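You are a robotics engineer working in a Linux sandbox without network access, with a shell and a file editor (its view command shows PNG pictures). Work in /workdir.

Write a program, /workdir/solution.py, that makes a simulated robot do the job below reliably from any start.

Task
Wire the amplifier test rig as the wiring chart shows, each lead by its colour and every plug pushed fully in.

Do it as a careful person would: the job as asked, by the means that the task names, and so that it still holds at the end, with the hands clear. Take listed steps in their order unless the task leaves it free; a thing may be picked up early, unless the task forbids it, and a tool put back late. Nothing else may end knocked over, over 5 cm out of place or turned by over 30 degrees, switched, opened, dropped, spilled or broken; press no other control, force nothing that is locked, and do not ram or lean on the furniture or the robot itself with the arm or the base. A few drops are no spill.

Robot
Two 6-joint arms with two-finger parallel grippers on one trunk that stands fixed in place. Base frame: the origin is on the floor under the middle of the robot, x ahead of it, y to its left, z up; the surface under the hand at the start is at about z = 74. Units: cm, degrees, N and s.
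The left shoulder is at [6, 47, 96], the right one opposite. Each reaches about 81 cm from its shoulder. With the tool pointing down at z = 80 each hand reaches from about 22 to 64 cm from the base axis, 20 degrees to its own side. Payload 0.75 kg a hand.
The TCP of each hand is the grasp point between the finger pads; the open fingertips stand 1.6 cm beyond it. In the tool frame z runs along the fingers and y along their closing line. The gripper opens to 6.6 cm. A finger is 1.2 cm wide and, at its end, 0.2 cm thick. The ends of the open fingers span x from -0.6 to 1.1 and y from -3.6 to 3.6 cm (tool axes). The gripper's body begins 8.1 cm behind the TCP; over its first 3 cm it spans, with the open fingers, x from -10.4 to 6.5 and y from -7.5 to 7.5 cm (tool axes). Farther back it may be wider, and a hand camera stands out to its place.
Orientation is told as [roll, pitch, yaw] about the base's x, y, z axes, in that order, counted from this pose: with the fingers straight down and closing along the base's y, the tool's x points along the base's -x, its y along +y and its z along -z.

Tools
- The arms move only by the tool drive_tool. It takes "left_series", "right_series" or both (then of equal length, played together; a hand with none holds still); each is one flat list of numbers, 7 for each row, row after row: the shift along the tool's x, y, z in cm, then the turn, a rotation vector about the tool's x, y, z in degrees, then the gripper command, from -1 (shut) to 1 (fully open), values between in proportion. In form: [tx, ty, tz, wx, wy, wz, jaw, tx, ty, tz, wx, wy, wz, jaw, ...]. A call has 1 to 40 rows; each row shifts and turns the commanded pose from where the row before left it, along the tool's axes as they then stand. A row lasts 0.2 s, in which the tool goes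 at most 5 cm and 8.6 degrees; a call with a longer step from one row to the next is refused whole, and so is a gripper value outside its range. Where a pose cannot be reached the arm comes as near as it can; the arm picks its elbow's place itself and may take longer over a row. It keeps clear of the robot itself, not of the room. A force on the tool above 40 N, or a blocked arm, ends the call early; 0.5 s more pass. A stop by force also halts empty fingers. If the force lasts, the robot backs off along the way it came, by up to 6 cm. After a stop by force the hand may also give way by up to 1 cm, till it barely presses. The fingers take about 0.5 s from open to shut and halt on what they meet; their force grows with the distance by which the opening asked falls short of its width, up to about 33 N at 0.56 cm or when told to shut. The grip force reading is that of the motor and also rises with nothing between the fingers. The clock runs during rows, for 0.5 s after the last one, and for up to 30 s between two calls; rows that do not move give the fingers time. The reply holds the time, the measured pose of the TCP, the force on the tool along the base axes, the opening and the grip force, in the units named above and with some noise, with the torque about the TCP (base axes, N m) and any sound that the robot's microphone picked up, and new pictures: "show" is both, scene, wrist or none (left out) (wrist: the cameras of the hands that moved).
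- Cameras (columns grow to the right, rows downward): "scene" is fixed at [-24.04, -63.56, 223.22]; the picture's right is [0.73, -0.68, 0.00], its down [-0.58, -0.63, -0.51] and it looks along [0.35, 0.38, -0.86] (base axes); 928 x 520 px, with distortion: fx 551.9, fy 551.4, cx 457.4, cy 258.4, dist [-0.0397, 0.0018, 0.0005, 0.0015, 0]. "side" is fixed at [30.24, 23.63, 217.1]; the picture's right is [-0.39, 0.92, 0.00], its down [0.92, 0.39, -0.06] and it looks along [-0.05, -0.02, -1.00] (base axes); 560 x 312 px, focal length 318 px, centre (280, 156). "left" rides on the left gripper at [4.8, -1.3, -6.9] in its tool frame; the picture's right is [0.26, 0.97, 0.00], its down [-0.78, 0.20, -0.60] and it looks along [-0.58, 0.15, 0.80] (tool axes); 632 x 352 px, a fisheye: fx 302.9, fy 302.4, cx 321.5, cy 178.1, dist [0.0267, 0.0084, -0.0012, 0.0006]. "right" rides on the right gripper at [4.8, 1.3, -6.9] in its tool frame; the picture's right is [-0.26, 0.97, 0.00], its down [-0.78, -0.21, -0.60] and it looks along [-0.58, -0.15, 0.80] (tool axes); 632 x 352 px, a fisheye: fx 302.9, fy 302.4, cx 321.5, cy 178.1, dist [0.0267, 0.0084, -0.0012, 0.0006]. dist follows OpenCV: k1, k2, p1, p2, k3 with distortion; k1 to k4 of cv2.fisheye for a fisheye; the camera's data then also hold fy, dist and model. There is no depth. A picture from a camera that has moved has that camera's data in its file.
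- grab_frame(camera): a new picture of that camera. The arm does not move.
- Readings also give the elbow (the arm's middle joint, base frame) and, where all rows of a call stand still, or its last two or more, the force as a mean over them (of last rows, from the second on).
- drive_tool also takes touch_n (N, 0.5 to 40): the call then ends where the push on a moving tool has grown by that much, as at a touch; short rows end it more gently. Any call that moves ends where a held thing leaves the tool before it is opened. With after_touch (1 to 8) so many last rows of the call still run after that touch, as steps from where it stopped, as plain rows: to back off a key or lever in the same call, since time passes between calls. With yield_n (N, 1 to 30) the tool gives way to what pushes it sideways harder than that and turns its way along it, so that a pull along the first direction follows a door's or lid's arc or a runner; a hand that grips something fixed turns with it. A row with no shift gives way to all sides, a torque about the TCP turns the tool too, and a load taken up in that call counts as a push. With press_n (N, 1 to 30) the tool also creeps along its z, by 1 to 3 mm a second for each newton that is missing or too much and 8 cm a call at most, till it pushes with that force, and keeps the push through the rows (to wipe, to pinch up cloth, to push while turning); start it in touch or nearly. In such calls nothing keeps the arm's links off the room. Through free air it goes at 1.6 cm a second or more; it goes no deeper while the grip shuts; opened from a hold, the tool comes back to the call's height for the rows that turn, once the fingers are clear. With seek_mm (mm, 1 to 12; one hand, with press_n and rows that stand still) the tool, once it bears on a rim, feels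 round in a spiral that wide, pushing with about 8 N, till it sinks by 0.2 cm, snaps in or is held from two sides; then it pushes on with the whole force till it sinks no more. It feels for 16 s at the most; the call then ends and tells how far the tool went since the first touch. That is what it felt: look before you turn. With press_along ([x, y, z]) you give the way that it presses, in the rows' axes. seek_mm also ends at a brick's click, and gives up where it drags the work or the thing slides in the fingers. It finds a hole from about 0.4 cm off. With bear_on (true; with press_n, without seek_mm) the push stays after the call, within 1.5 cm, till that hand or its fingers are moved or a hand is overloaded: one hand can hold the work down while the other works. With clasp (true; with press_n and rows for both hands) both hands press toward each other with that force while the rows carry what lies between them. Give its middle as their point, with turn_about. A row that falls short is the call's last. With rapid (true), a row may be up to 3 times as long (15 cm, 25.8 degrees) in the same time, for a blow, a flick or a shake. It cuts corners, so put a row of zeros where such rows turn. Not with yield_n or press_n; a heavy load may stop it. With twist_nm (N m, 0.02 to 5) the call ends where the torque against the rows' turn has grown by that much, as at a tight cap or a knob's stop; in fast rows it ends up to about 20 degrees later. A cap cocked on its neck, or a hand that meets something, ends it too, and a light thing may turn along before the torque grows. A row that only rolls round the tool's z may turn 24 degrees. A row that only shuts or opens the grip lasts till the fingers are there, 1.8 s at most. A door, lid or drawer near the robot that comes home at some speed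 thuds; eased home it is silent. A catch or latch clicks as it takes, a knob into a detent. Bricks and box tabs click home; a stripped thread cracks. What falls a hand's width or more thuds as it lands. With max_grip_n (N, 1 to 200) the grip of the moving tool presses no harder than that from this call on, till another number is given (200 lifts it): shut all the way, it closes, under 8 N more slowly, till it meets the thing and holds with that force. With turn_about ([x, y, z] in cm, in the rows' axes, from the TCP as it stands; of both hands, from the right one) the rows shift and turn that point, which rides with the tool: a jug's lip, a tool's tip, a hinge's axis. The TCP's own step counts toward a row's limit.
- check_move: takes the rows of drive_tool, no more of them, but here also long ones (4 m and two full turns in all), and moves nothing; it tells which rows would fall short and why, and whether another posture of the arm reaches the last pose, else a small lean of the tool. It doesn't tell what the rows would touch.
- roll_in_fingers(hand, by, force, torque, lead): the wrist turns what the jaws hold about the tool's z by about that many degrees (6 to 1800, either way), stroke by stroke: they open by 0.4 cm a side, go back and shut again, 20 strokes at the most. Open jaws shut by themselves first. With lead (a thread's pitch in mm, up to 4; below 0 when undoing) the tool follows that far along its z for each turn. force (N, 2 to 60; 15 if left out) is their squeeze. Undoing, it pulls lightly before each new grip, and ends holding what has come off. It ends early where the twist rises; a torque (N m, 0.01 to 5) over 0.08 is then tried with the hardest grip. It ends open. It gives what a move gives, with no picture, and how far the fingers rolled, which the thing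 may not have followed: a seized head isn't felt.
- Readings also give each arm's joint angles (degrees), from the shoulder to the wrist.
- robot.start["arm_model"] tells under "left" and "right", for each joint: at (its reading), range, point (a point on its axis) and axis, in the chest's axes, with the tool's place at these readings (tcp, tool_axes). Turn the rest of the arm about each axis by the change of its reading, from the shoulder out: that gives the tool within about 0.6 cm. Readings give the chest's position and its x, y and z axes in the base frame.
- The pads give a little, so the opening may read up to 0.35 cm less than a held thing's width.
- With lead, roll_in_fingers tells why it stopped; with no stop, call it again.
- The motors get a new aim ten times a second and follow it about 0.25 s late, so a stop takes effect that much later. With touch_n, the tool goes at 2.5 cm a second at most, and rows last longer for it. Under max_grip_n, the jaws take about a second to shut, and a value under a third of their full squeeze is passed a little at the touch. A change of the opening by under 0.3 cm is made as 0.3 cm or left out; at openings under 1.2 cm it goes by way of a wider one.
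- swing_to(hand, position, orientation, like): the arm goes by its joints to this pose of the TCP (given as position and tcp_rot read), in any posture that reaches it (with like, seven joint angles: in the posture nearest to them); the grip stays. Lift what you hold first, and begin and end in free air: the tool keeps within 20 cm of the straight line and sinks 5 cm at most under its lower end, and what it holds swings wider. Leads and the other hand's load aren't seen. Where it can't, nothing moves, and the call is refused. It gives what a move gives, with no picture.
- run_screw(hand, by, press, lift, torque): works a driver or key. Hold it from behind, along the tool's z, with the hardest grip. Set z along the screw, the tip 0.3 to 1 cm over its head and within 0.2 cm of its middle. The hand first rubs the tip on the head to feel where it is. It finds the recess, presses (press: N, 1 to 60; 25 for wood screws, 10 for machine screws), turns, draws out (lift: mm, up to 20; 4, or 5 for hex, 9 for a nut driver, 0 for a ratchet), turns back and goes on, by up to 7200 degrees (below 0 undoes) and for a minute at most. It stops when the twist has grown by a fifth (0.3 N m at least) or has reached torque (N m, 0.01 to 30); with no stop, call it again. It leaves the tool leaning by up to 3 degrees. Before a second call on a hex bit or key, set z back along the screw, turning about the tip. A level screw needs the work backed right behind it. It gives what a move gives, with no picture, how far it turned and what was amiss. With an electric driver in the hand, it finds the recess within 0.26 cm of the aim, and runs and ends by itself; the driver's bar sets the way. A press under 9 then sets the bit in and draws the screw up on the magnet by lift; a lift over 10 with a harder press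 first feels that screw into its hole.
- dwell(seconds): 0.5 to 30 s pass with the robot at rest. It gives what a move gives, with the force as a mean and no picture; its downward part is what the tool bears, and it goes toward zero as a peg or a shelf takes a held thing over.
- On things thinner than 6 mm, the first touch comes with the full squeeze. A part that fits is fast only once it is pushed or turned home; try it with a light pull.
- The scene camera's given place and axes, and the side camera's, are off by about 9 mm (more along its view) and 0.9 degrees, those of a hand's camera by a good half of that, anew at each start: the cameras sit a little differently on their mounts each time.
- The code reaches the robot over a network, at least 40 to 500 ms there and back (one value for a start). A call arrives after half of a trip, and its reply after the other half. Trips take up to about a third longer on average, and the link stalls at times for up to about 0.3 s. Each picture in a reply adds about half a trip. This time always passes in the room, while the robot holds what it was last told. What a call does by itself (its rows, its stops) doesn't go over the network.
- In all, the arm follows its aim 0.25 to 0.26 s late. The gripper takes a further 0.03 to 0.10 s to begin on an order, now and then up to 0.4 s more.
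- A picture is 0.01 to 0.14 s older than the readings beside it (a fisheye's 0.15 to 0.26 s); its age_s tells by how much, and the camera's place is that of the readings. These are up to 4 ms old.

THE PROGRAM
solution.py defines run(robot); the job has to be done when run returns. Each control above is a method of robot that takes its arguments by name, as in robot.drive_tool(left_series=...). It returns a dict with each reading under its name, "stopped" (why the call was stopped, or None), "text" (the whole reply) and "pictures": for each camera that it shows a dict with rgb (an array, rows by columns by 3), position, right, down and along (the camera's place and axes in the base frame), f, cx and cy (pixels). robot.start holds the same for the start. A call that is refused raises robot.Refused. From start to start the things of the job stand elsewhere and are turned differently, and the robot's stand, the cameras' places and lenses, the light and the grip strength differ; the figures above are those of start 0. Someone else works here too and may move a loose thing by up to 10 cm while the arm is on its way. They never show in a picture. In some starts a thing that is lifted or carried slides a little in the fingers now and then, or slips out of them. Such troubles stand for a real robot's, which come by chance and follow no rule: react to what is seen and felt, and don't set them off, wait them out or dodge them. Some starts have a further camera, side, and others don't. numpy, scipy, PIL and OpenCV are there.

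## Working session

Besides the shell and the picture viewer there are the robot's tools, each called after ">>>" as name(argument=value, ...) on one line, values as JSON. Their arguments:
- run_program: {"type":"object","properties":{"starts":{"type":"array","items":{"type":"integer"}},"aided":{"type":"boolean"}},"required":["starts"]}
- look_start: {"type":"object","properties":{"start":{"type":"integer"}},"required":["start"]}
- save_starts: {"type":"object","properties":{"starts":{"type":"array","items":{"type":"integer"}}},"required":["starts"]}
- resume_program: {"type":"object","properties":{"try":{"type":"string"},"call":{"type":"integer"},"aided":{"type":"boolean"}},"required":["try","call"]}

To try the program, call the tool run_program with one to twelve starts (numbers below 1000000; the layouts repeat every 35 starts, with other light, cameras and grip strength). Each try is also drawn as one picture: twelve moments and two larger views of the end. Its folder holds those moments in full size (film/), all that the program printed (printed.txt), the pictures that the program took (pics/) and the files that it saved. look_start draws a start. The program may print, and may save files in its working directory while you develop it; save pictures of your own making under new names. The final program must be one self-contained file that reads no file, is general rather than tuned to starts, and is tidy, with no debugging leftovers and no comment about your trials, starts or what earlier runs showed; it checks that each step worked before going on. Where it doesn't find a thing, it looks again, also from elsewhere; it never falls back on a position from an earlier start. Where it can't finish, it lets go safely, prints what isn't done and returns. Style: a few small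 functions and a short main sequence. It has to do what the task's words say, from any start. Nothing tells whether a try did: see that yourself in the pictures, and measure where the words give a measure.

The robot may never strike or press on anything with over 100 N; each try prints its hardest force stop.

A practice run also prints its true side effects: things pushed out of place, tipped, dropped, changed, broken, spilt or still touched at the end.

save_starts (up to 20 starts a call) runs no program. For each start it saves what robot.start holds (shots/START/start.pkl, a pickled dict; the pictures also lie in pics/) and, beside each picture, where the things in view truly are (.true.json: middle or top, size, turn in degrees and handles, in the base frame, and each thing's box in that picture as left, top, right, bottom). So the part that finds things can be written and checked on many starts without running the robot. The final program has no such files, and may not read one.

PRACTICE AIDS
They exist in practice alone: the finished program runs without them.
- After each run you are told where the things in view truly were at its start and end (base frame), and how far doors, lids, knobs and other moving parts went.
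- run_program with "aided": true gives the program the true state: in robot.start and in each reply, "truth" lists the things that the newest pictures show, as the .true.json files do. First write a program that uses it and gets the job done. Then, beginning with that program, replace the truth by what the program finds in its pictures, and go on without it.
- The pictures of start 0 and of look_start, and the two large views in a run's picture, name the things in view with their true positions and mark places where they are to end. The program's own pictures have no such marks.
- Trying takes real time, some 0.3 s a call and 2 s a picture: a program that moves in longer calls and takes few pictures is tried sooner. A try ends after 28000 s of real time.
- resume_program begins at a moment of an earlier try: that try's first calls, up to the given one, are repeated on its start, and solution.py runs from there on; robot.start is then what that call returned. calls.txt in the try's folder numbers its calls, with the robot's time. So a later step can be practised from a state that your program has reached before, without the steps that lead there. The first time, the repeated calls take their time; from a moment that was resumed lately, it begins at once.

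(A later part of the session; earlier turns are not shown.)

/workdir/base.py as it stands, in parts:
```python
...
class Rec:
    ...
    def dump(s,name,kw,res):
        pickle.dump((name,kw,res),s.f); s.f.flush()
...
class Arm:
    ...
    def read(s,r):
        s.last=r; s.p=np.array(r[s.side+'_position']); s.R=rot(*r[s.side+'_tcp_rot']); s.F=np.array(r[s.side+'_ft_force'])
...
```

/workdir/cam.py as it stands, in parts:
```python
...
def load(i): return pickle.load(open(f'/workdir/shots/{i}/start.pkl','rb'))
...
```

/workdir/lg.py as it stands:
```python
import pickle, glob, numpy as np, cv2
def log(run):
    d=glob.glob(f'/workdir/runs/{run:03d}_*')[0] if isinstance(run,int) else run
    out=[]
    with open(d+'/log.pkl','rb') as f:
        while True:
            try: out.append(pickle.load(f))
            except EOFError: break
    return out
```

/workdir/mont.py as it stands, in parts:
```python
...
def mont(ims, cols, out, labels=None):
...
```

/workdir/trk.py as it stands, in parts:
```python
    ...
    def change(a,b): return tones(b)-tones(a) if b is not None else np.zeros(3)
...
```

View /workdir/v/a.png

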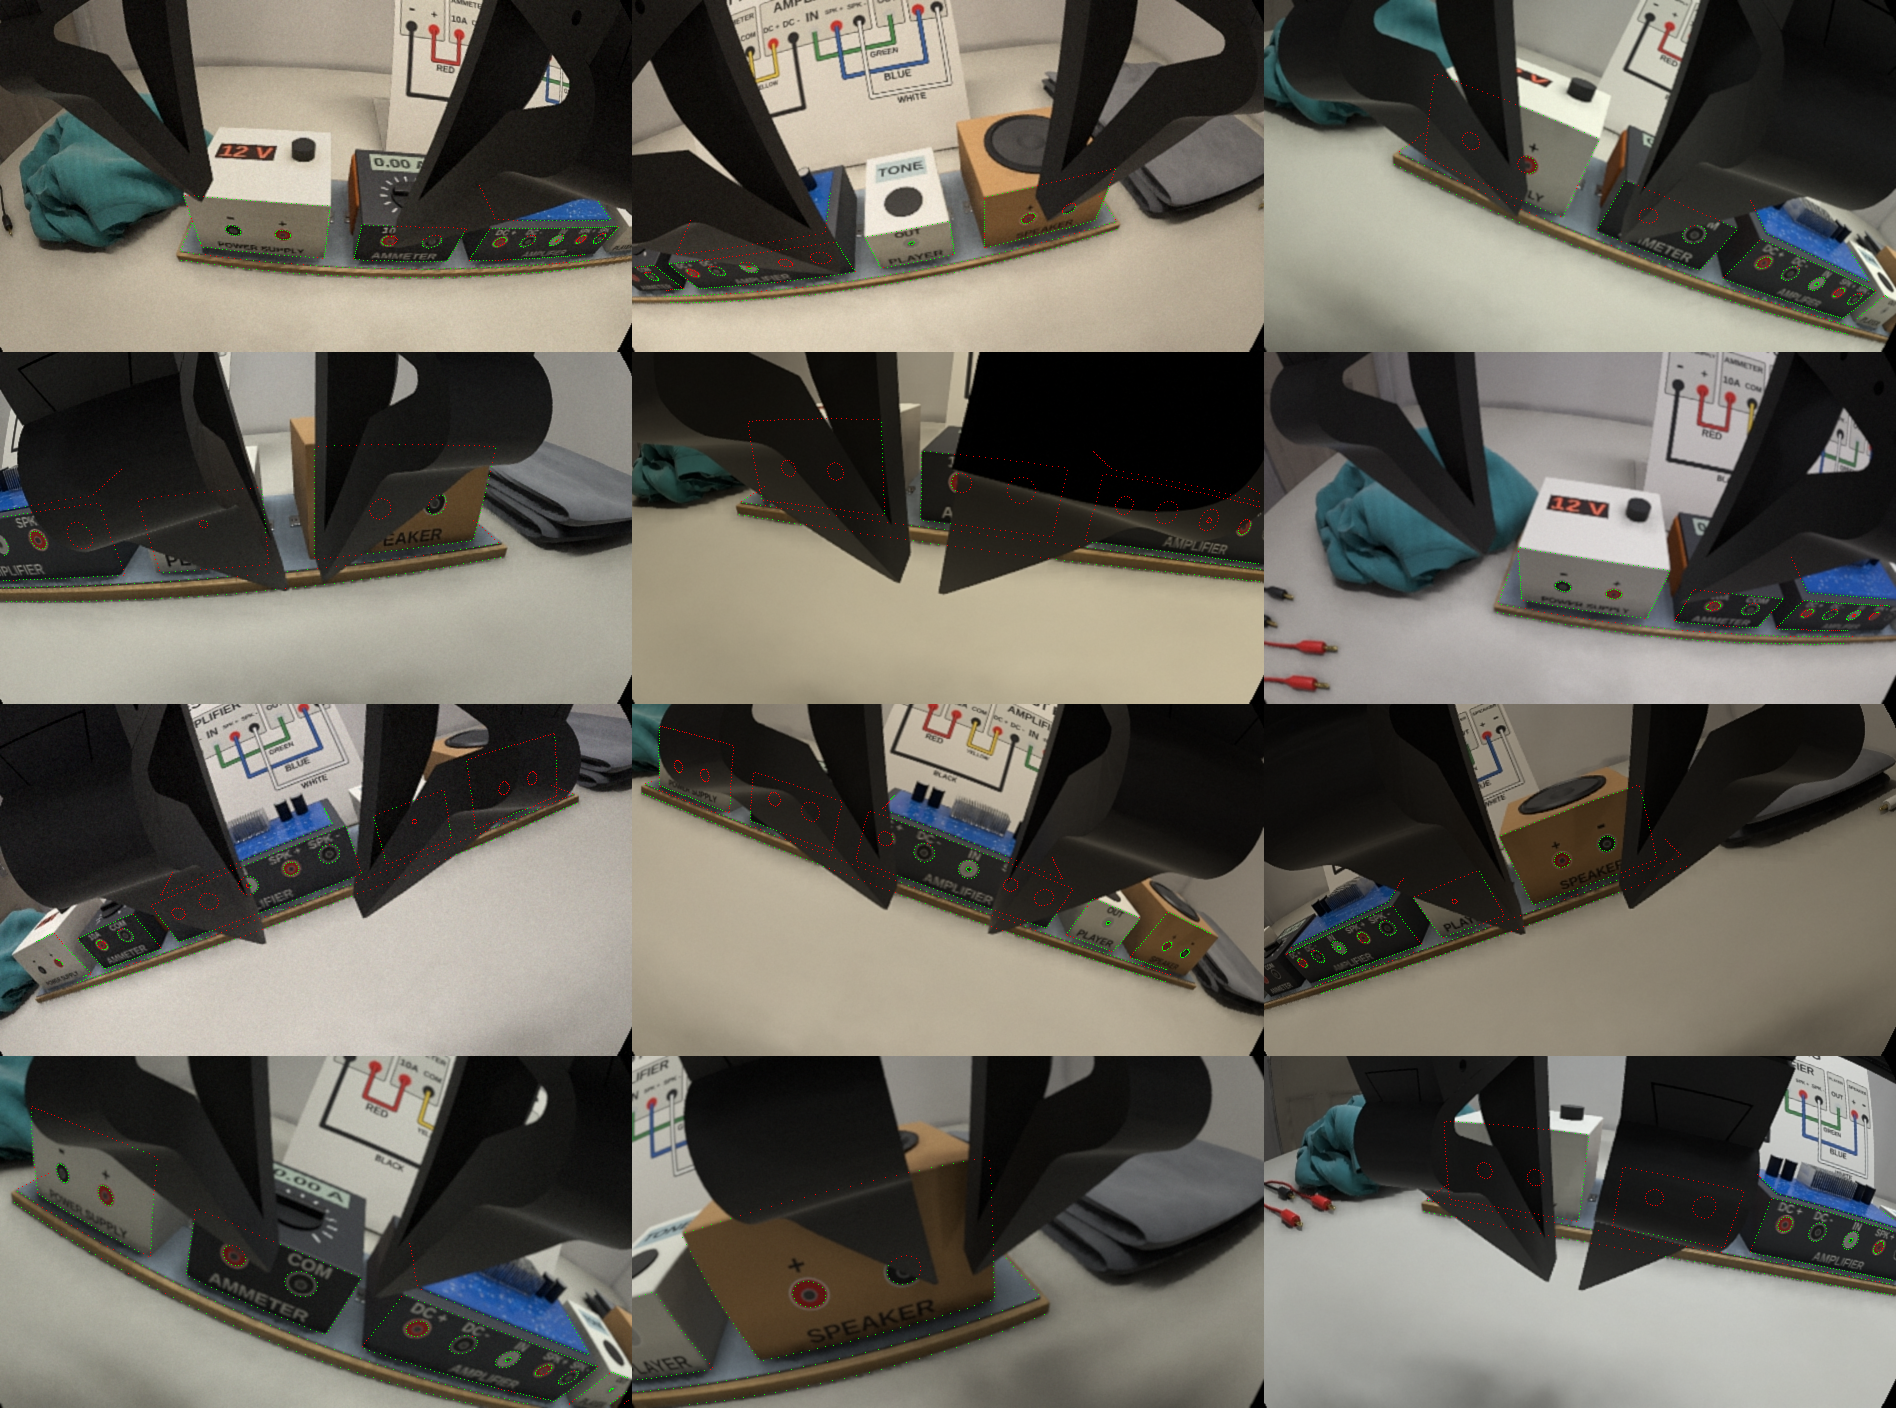

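```bash
cd /workdir; mkdir -p src; cat > src/10_geometry.py <<'E'
"""Wire the amplifier test rig with two soft arms and their hand cameras.

The rig stands loose and slides before a plug goes home, so the plugs are first set into their
sockets; the rig is then drawn near, held from behind while they are pressed home, and put back.
Poses are 4 x 4 matrices, in cm. Rig frame: origin on the table under the middle of the front
faces, x into the sockets, z up. Plug frame: origin at the body's rear shoulder, x to the pin.
"""
import cv2
import numpy as np
from numpy.linalg import inv, norm
from scipy.optimize import least_squares
from scipy.spatial.transform import Rotation

TABLE = 74.0
SOCKET_Z = 4.3
SOCKETS = {'supply -': 32.0, 'supply +': 27.55, '10A': 18.14, 'COM': 14.1, 'DC +': 6.6, 'DC -': 3.0,
           'IN': -1.25, 'SPK +': -5.46, 'SPK -': -9.1, 'OUT': -17.36, 'speaker +': -27.72,
           'speaker -': -31.75}
CHART = {'black': ('supply -', 'DC -'), 'red': ('supply +', '10A'), 'yellow': ('COM', 'DC +'),
         'green': ('OUT', 'IN'), 'blue': ('speaker +', 'SPK +'), 'white': ('speaker -', 'SPK -')}
# Left side, right side, top and colour of each unit on the rig's board.
UNITS = [(35.8, 23.73, 8.26, (150, 145, 128)), (20.92, 11.31, 6.26, (45, 43, 42)),
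         (8.78, -11.29, 6.26, (45, 43, 42)), (-13.82, -20.85, 6.2, (150, 145, 128)),
         (-23.72, -35.71, 8.26, (135, 100, 55))]


# ---------------------------------------------------------------- geometry

def unit(v):
    return v / (norm(v, axis=-1, keepdims=True) + 1e-12)


def pose(position=(0, 0, 0), roll=0, pitch=0, yaw=0):
    T = np.eye(4)
    T[:3, :3] = Rotation.from_euler('xyz', [roll, pitch, yaw], degrees=True).as_matrix()
    T[:3, 3] = position
    return T


def hand(position, roll=0, pitch=0, yaw=0):
    """A tool pose, with the angles counted from fingers straight down."""
    return pose(position, roll, pitch, yaw) @ np.diag([-1., 1, -1, 1])


def heading(T):
    return np.degrees(np.arctan2(T[1, 0], T[0, 0]))


def placed(T, points):
    return np.asarray(points, float) @ T[:3, :3].T + T[:3, 3]


def nudged(T, step):
    """T shifted by step[:3] and turned about its own origin by the rotation vector step[3:]."""
    T = T.copy()
    T[:3, :3] = Rotation.from_rotvec(step[3:]).as_matrix() @ T[:3, :3]
    T[:3, 3] += step[:3]
    return T


def difference(A, B):
    """The step that takes B to A."""
    return np.r_[A[:3, 3] - B[:3, 3], Rotation.from_matrix(A[:3, :3] @ B[:3, :3].T).as_rotvec()]


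def grid(*axes):
    return np.stack(np.meshgrid(*axes, indexing='ij'), -1)


E
cat > src/20_edges.py <<'E'
# ---------------------------------------------------------------- pictures and edge models

def tones(rgb):
    """Log brightness and two log colour differences: their changes do not depend on the light."""
    mix = np.array([[1 / 3, 1 / 3, 1 / 3], [1, 0, -1], [.5, -1, .5]], np.float32)
    return np.log(np.asarray(rgb, np.float32) + 25) @ mix.T


def sample(image, uv):
    maps = uv.astype(np.float32).reshape(-1, uv.shape[-2], 2)
    return cv2.remap(image, maps, None, cv2.INTER_LINEAR).reshape(*uv.shape[:-1], -1)


class View:
    """A hand camera's picture; `free` marks the pixels that the fingers do not cover."""

    def __init__(self, picture, opening):
        self.lens, self.opening = picture, opening
        self.tones = tones(picture['rgb'])
        self.free = np.pad(np.ones(np.subtract(self.tones.shape[:2], 8), np.float32), 4)

    def pixels(self, points):
        """Fisheye projection of points given in the camera's frame."""
        radius = np.hypot(points[..., 0], points[..., 1]) + 1e-9
        angle, k = np.arctan2(radius, points[..., 2]), self.lens['dist']
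        scale = angle * np.polyval([*k[::-1], 1], angle * angle) / radius
        return (points[..., :2] * scale[..., None] * (self.lens['f'], self.lens['fy'])
                + (self.lens['cx'], self.lens['cy']))

    def slopes(self, blur):
        smooth = cv2.GaussianBlur(self.tones, (0, 0), blur)
        return [cv2.Sobel(smooth, -1, *axis, scale=1 / 8) * self.free[..., None]
                for axis in ((1, 0), (0, 1))]

    def cover(self, corners):
        """Mark the convex body with these corners (camera frame) as hiding what lies behind it."""
        mixes = np.concatenate([corners * s + corners[:, None] * (1 - s) for s in (0, .25, .5)])
        outline = cv2.convexHull(self.pixels(mixes.reshape(-1, 3)).astype(np.int32))
        cv2.fillPoly(self.free, [outline], 0)
        cv2.polylines(self.free, [outline], True, 0, 7)

    def cover_fingers(self, mount):
        tip = [(-.17, 0, 1.6), (.78, 0, 1.6), (.78, .2, 1.6)]
        waist = [(-1.6, .3, -2.4), (1.6, 0, -2.4), (1.6, 1.95, -2.4)]
        root = [(-4, 0, -7.5), (1.9, 0, -5), (2.1, 4.2, -3.4), (2.1, 4.8, -5.5), (-4, 5, -7.5)]
        for side in (1, -1):
            for part in (tip + waist, waist + root):
                self.cover(placed(inv(mount), np.add(part, (0, self.opening / 2, 0)) * (1, side, 1)))


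def line(a, b, outward, change=(0, 0, 0), spacing=.4):
    """Edge samples: point, tangent, outward direction, change of tones outward (0: unknown)."""
    a, b = np.array(a, float), np.array(b, float)
    count = max(2, int(norm(b - a) / spacing))
    return [[a + (b - a) * (i + .5) / count, unit(b - a), outward, change] for i in range(count)]


def ring(y, radius, change, count=20):
    spokes = [np.array([0, np.cos(a), np.sin(a)]) for a in np.arange(count) * 2 * np.pi / count]
    return [[(-.05, y, SOCKET_Z) + radius * s, np.cross((1, 0, 0), s), s, change] for s in spokes]


def rig_edges():
    mat, wood, table, rim = tones([(100, 108, 116), (125, 97, 58), (190, 180, 165), (150, 146, 132)])
    red, black, dark, lid, board = tones([(150, 30, 30), (33, 32, 30), (45, 43, 42), (68, 65, 63), (40, 90, 170)])
    edges = line((-.91, 37.9, 1.06), (-.91, -37.9, 1.06), (-1, 0, 0), wood - mat, .6)
    edges += line((-1.25, 38.3, 0), (-1.25, -38.3, 0), (-1, 0, -1), table - wood, .6)
    edges += line((.97, 7.84, 6.39), (.97, -10.32, 6.39), (-1, 0, 0), lid - board, .6)
    for side, y in ((1, 7.84), (-1, -10.32)):
        edges += line((-.91, 37.87 * side, 1.06), (3, 37.87 * side, 1.06), (0, side, 0), wood - mat)
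        edges += line((.97, y, 6.39), (6, y, 6.39), (0, side, 0), lid - board)
    for left, right, top, colour in UNITS:
        edges += line((0, left, 1.06), (0, right, 1.06), (-1, 0, -1), mat - tones(colour))
        edges += line((0, left, top), (0, right, top), (1, 0, 1), tones(np.multiply(colour, 1.5)) - tones(colour))
        for side, y in ((1, left), (-1, right)):
            edges += line((0, y, 1.06), (0, y, top), (0, side, 0), spacing=.3)
    for name, y in SOCKETS.items():
        if name in ('IN', 'OUT'):
            edges += ring(y, .23, (1, 0, 0), 10)
        if name[-1] in '+A':
            edges += ring(y, .68, rim - red)
        elif -12 < y < 20:
            edges += ring(y, .92, dark - rim)
        elif name != 'OUT':
            edges += ring(y, .69, rim - black)
    return np.array(edges)


def finger_edges(opening):
    edges = []
    for side in (1, -1):
        corners = [(-1.476, .354, -2), (-.173, 0, 1.59), (.776, 0, 1.6), (.776, .203, 1.6), (1.31, 1.319, -1)]
        corners = np.add(corners, (0, opening / 2, 0)) * (1, side, 1)
        for i, outward in ((0, (-1, -side, 0)), (1, (0, -side, 1)), (3, (1, side, 1))):
            edges += line(corners[i], corners[i + 1], outward, (1, 0, 0), .09)
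    return np.array(edges)


RIG_EDGES = rig_edges()


def project_edges(view, edges, to_camera):
    """Pixels and picture normals of edge samples."""
    uv, along, outward = (view.pixels(placed(to_camera, edges[:, 0] + offset))
                          for offset in (0, .01 * edges[:, 1], .01 * edges[:, 2]))
    normal = unit(along - uv)[:, ::-1] * (1, -1)
    return uv, normal * np.sign(((outward - uv) * normal).sum(1, keepdims=True))


def edge_response(slopes, uv, normal, change):
    """Contrast across each edge sample at the pixels uv, and its likeness (0..1) to that edge."""
    gx, gy = sample(slopes[0], uv), sample(slopes[1], uv)
    across = gx * normal[:, None, :1] + gy * normal[:, None, 1:]
    size = np.sqrt((gx ** 2 + gy ** 2).sum(-1)) + 1e-9
    contrast = np.where(change.any(1)[:, None], (across * unit(change)[:, None]).sum(-1), norm(across, axis=-1))
    return contrast, np.clip(contrast / size, 0, 1) ** 4 * size / (size + .02)


def edge_offsets(slopes, uv, normal, change, reach):
    """Distance along the normal to the best matching picture edge, and that match's quality."""
    steps = np.arange(-reach - 1, reach + 1.01, .5)
    contrast, like = edge_response(slopes, uv[:, None] + steps[:, None] * normal[:, None], normal, change)
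    before, here, after = contrast[:, :-2], contrast[:, 1:-1], contrast[:, 2:]
    merit = ((here > before) & (here >= after) & (here > .012)) * like[:, 1:-1]
    best = np.arange(len(uv)), (merit * np.exp(-.5 * (steps[1:-1] / reach) ** 2)).argmax(1)
    bend = np.minimum(before[best] - 2 * here[best] + after[best], -1e-9)
    offset = steps[1:-1][best[1]] + np.clip((before[best] - after[best]) / bend, -1, 1) / 4
    return offset, np.where(merit[best] > .3, merit[best], 0)


def refine(view, slopes, edges, to_camera, guess, spread):
    """Slide a model onto the picture's edges, held near the guess (both: model to camera)."""
    pivot = pose(placed(inv(guess), (0, 0, 12)))
    prior = 1 / np.r_[spread[:3], np.radians(spread[3:])] ** 2
    for reach in (9, 6, 4, 3, 2, 2):
        uv, normal = project_edges(view, edges, to_camera)
        offset, quality = edge_offsets(slopes, uv, normal, edges[:, 3], reach)
        pull = np.stack([((view.pixels(placed(to_camera, edges[:, 0] + 1e-3 * e)) - uv) * normal).sum(1)
                         for e in np.eye(3)], 1) / 1e-3
        J = np.c_[pull, np.cross(edges[:, 0] - pivot[:3, 3], pull)]
        drift, step = difference(inv(guess) @ to_camera @ pivot, pivot), np.zeros(6)
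        for tolerance in (1, .6, .35, .35):
            weight = quality / (1 + ((offset - J @ step) / (reach * tolerance)) ** 2) ** 2
            certainty = J.T @ (J * weight[:, None]) / 4
            step = np.linalg.solve(certainty + np.diag(prior), J.T @ (weight * offset) / 4 - prior * drift)
        to_camera = to_camera @ nudged(pivot, step) @ inv(pivot)
    score = weight.sum() - prior @ (drift + step) ** 2 / 2
    return score, score / max(sample(view.free, uv).sum(), 60), to_camera


def fit_model(view, edges, guess, span, spread, yaws=(0,)):
    """Search shifts up to `span` round the guess; gives score, matched share and model-to-camera pose."""
    distance = norm(placed(guess, edges[:, 0]), axis=1)
    edges, cell = edges[distance < distance.min() + 30], np.percentile(distance, 15) / 60
    shifts = grid(*[np.linspace(-s, s, 2 * round(s / cell / k) + 1) * (s > cell * k / 2)
                    for s, k in zip(span, (1, 1, 2))]).reshape(-1, 3)
    coarse, few, trials = view.slopes(3), edges[::1 + len(edges) // 250], []
    for yaw in yaws:
        turned = guess @ pose(yaw=yaw)
        normal = project_edges(view, few, turned)[1]
        merit = np.concatenate([
            edge_response(coarse, view.pixels(placed(turned, few[:, :1] + part)), normal, few[:, 3])[1].sum(0)
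            for part in np.array_split(shifts, 1 + len(shifts) // 500)])
        for _ in range(6):
            best = merit.argmax()
            trials.append((merit[best], turned @ pose(shifts[best])))
            merit[norm(shifts - shifts[best], axis=1) < 3.1 * cell] = -1
    fine = view.slopes(1)
    starts = [guess] + [T for _, T in sorted(trials, key=lambda t: -t[0])[:7]]
    return max((refine(view, fine, edges, T, guess, spread) for T in starts), key=lambda fit: fit[0])


E
cat > b1.py <<'E'
import pickle,time,sys
exec(open('src/10_geometry.py').read()+open('src/20_edges.py').read())
from lg import log; from mont import mont
np.set_printoptions(precision=2,suppress=True,linewidth=200)
def camera(p):
    T=np.eye(4); T[:3]=np.array([p['right'],p['down'],p['along'],p['position']]).T; return T
g,old=pickle.load(open('a5.pkl','rb')); ims=[]; mounts={}
for s in (1,7,14,19,33,34,23,10):
    L=log(f'runs/019_start{s}')
    for side in('left','right'):
        fits=[];t0=time.time()
        for k in (1,2,7,8,9):
            r=L[k][2]; p=r['pictures'][side]; v=View(p,r[side+'_gripper_width']); guess=inv(camera(p))@hand(r[side+'_position'],*r[side+'_tcp_rot'])
            fits.append(fit_model(v,finger_edges(v.opening),guess,(1.8,1.8,1.8),(.7,.7,.7,.4,.4,.4)))
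        O=np.eye(4); O[:3,:3],O[:3,3]=old[s,side]
        print(s,side[0],round(time.time()-t0,1),' '.join(f"{f[1]:.2f}{placed(O@f[2],(0,0,1.6))-(0,0,1.6)}" for f in fits))
        mounts[s,side]=O
        if s in(14,10):
            for k in (1,5,6):
                r=L[k][2]; v=View(r['pictures'][side],r[side+'_gripper_width']); v.cover_fingers(O); a=r['pictures'][side]['rgb'][...,::-1].copy(); a[v.free==0,2]+=80; ims.append(a[::-1,::-1])
mont(ims,3,'v/a.png'); pickle.dump(mounts,open('mounts.pkl','wb'))
E
python b1.py
```

```text
1 l 1.1 0.52[ 0.67 -0.05 -1.87] 0.41[ 0.26 -0.24 -0.49] 0.63[ 0.   -0.   -0.02] 0.76[ 0.   -0.   -0.03] 0.73[ 0.   -0.   -0.02]
1 r 1.1 0.76[ 0.  0. -0.] 0.34[ 0.37 -0.22 -1.45] 0.75[ 0.01  0.   -0.01] 0.75[ 0.    0.01 -0.  ] 0.78[ 0.    0.01 -0.01]
7 l 1.2 0.43[ 0.42  0.18 -1.49] 0.37[ 0.42  0.18 -1.49] 0.62[ 0.02 -0.   -0.01] 0.79[ 0.02 -0.   -0.02] 0.69[ 0.01 -0.   -0.  ]
7 r 1.2 0.61[0.01 0.01 0.01] 0.43[ 0.32  0.29 -0.74] 0.68[0.01 0.   0.  ] 0.76[ 0.01  0.   -0.02] 0.79[ 0.01  0.   -0.01]
14 l 1.2 0.46[ 0.01  0.   -0.01] 0.46[ 0.23 -0.31 -0.6 ] 0.48[ 0.01  0.   -0.  ] 0.77[ 0.01 -0.   -0.01] 0.76[ 0.01 -0.   -0.  ]
14 r 1.0 0.59[0.   0.   0.02] 0.69[0.01 0.   0.01] 0.71[ 0.01  0.01 -0.  ] 0.82[ 0.01  0.01 -0.01] 0.82[ 0.01  0.01 -0.01]
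19 l 1.1 0.57[ 0.   -0.01 -0.02] 0.35[ 0.3   0.18 -1.92] 0.74[ 0.01 -0.   -0.01] 0.82[ 0.   -0.   -0.01] 0.76[ 0. -0. -0.]
19 r 1.0 0.67[0.   0.01 0.01] 0.43[ 0.25  0.31 -0.69] 0.63[0.01 0.01 0.01] 0.81[ 0.    0.01 -0.01] 0.73[0.   0.01 0.  ]
33 l 1.0 0.43[0.01 0.   0.01] 0.51[0.02 0.   0.01] 0.50[ 0.01  0.   -0.  ] 0.84[ 0.01  0.   -0.01] 0.84[ 0.01  0.   -0.01]
33 r 1.2 0.58[0.01 0.   0.  ] 0.71[ 0.01  0.   -0.01] 0.69[ 0. -0.  0.] 0.82[-0.  0.  0.] 0.76[-0.   -0.    0.01]
34 l 1.0 0.41[0.01 0.01 0.01] 0.77[ 0.01  0.01 -0.02] 0.44[ 0.44  0.26 -0.98] 0.83[ 0.01  0.   -0.03] 0.76[ 0.01  0.   -0.02]
34 r 1.1 0.69[ 0.01 -0.01  0.01] 0.75[ 0.01  0.   -0.02] 0.66[ 0.01 -0.01  0.01] 0.83[ 0.01  0.   -0.03] 0.82[ 0.01  0.   -0.02]
23 l 1.1 0.52[0.   0.   0.01] 0.53[ 0.24 -0.24 -0.58] 0.56[ 0.01 -0.    0.  ] 0.80[ 0.   -0.   -0.01] 0.82[ 0.   -0.   -0.01]
23 r 1.1 0.66[0.   0.   0.01] 0.71[0.01 0.   0.01] 0.80[ 0.01  0.   -0.01] 0.82[ 0.01  0.01 -0.02] 0.79[ 0.01  0.   -0.01]
10 l 1.1 0.46[-0.    0.01 -0.  ] 0.46[ 0.28 -0.28 -0.66] 0.55[ 0.  0. -0.] 0.79[-0.    0.   -0.01] 0.72[0. 0. 0.]
10 r 1.1 0.62[-0.01  0.01  0.02] 0.46[ 0.41 -0.17 -1.5 ] 0.69[ 0.    0.01 -0.  ] 0.80[-0.    0.01 -0.01] 0.81[-0.    0.01 -0.  ]
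```

View /workdir/v/a.png

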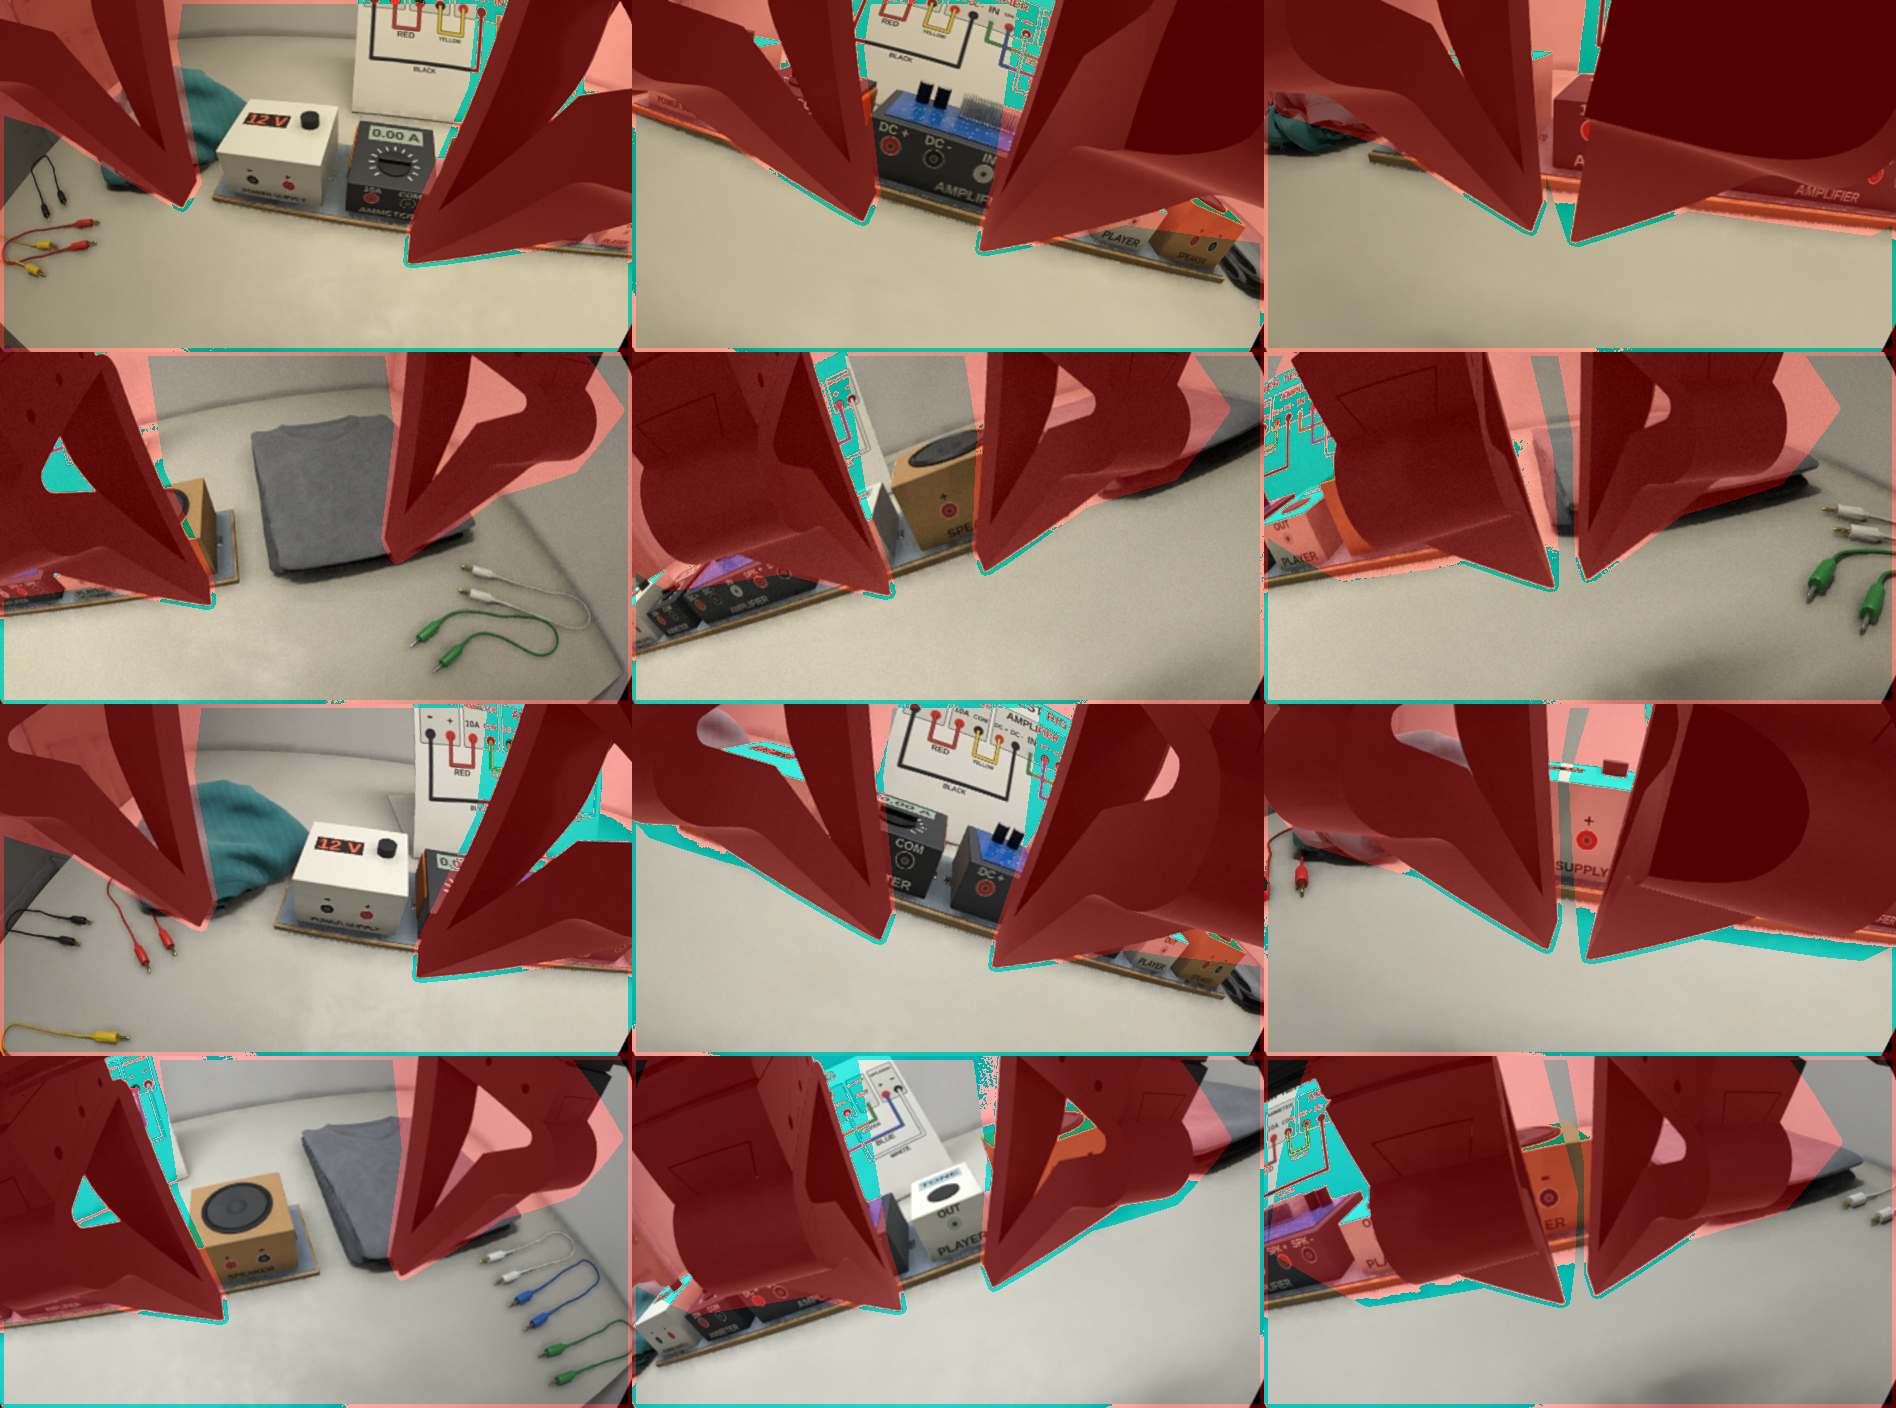

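```bash
cd /workdir; cat > b2.py <<'E'
import pickle,time,sys
exec(open('src/10_geometry.py').read()+open('src/20_edges.py').read())
from lg import log; from mont import mont
np.set_printoptions(precision=2,suppress=True,linewidth=200)
mounts=pickle.load(open('mounts.pkl','rb')); Vs=[]
for s in (1,7,14,23,10,33):
    L=log(f'runs/019_start{s}')
    for side in('left','right'):
        for k in (6,11,10):
            r=L[k][2]; v=View(r['pictures'][side],r[side+'_gripper_width']); g=v.lens['rgb'].max(2); v.bright=g>75; v.mount=mounts[s,side]; v.w=1 if k==6 else .5; Vs.append(v)
def mask(v,x):
    v.free=np.ones(v.bright.shape,np.uint8); x=x.reshape(-1,3); tip=[(-.17, 0, 1.6), (.78, 0, 1.6), (.78, .2, 1.6)]
    for side in(1,-1):
        for part in (np.r_[tip,x[:3]],x):
            c=placed(inv(v.mount), np.add(part, (0, v.opening / 2, 0)) * (1, side, 1))
            mixes = np.concatenate([c * s + c[:, None] * (1 - s) for s in (0, .25, .5)])
            cv2.fillPoly(v.free,[cv2.convexHull(v.pixels(mixes.reshape(-1, 3)).astype(np.int32))],0)
    return v.free==0
def cost(x):
    c=0
    for v in Vs: m=mask(v,x); c+=v.w*(np.count_nonzero((m&v.bright)[110:])-.4*np.count_nonzero((m&~v.bright)[110:]))
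    return c
x=np.array([(-1.6, .35, -2.4), (1.5, 0, -2.4), (1.6, 1.95, -2.4),(-3, 1, -6), (1.9, 0, -5), (2, 3.5, -3.4), (2, 4, -5.5), (-2, 4.5, -5)]).ravel(); c=cost(x)
for st in (.8,.4,.4,.2,.2,.1):
    for i in range(len(x)):
        for d in (st,-st):
            while True:
                y=x.copy(); y[i]+=d; k=cost(y)
                if k<c-30: x,c=y,k
                else: break
print(x.reshape(-1,3).round(1).tolist())
ims=[]
for v in Vs[::3][:9]+Vs[1::3][:3]:
    a=v.lens['rgb'][...,::-1].copy(); m=mask(v,x); a[m,2]=np.minimum(a[m,2],150)+80; ims.append(a[::-1,::-1])
mont(ims,3,'v/a.png')
E
time python b2.py
```

```text
[[-1.3, 0.4, -1.3], [1.0, 0.4, -2.4], [1.6, 1.8, -2.5], [-4.4, 2.0, -15.2], [-1.3, 1.0, -8.4], [1.0, 3.9, -3.8], [2.5, 3.1, -4.9], [-6.0, 4.5, -7.4]]
real	0m4.992s
user	0m4.809s
sys	0m0.281s
```

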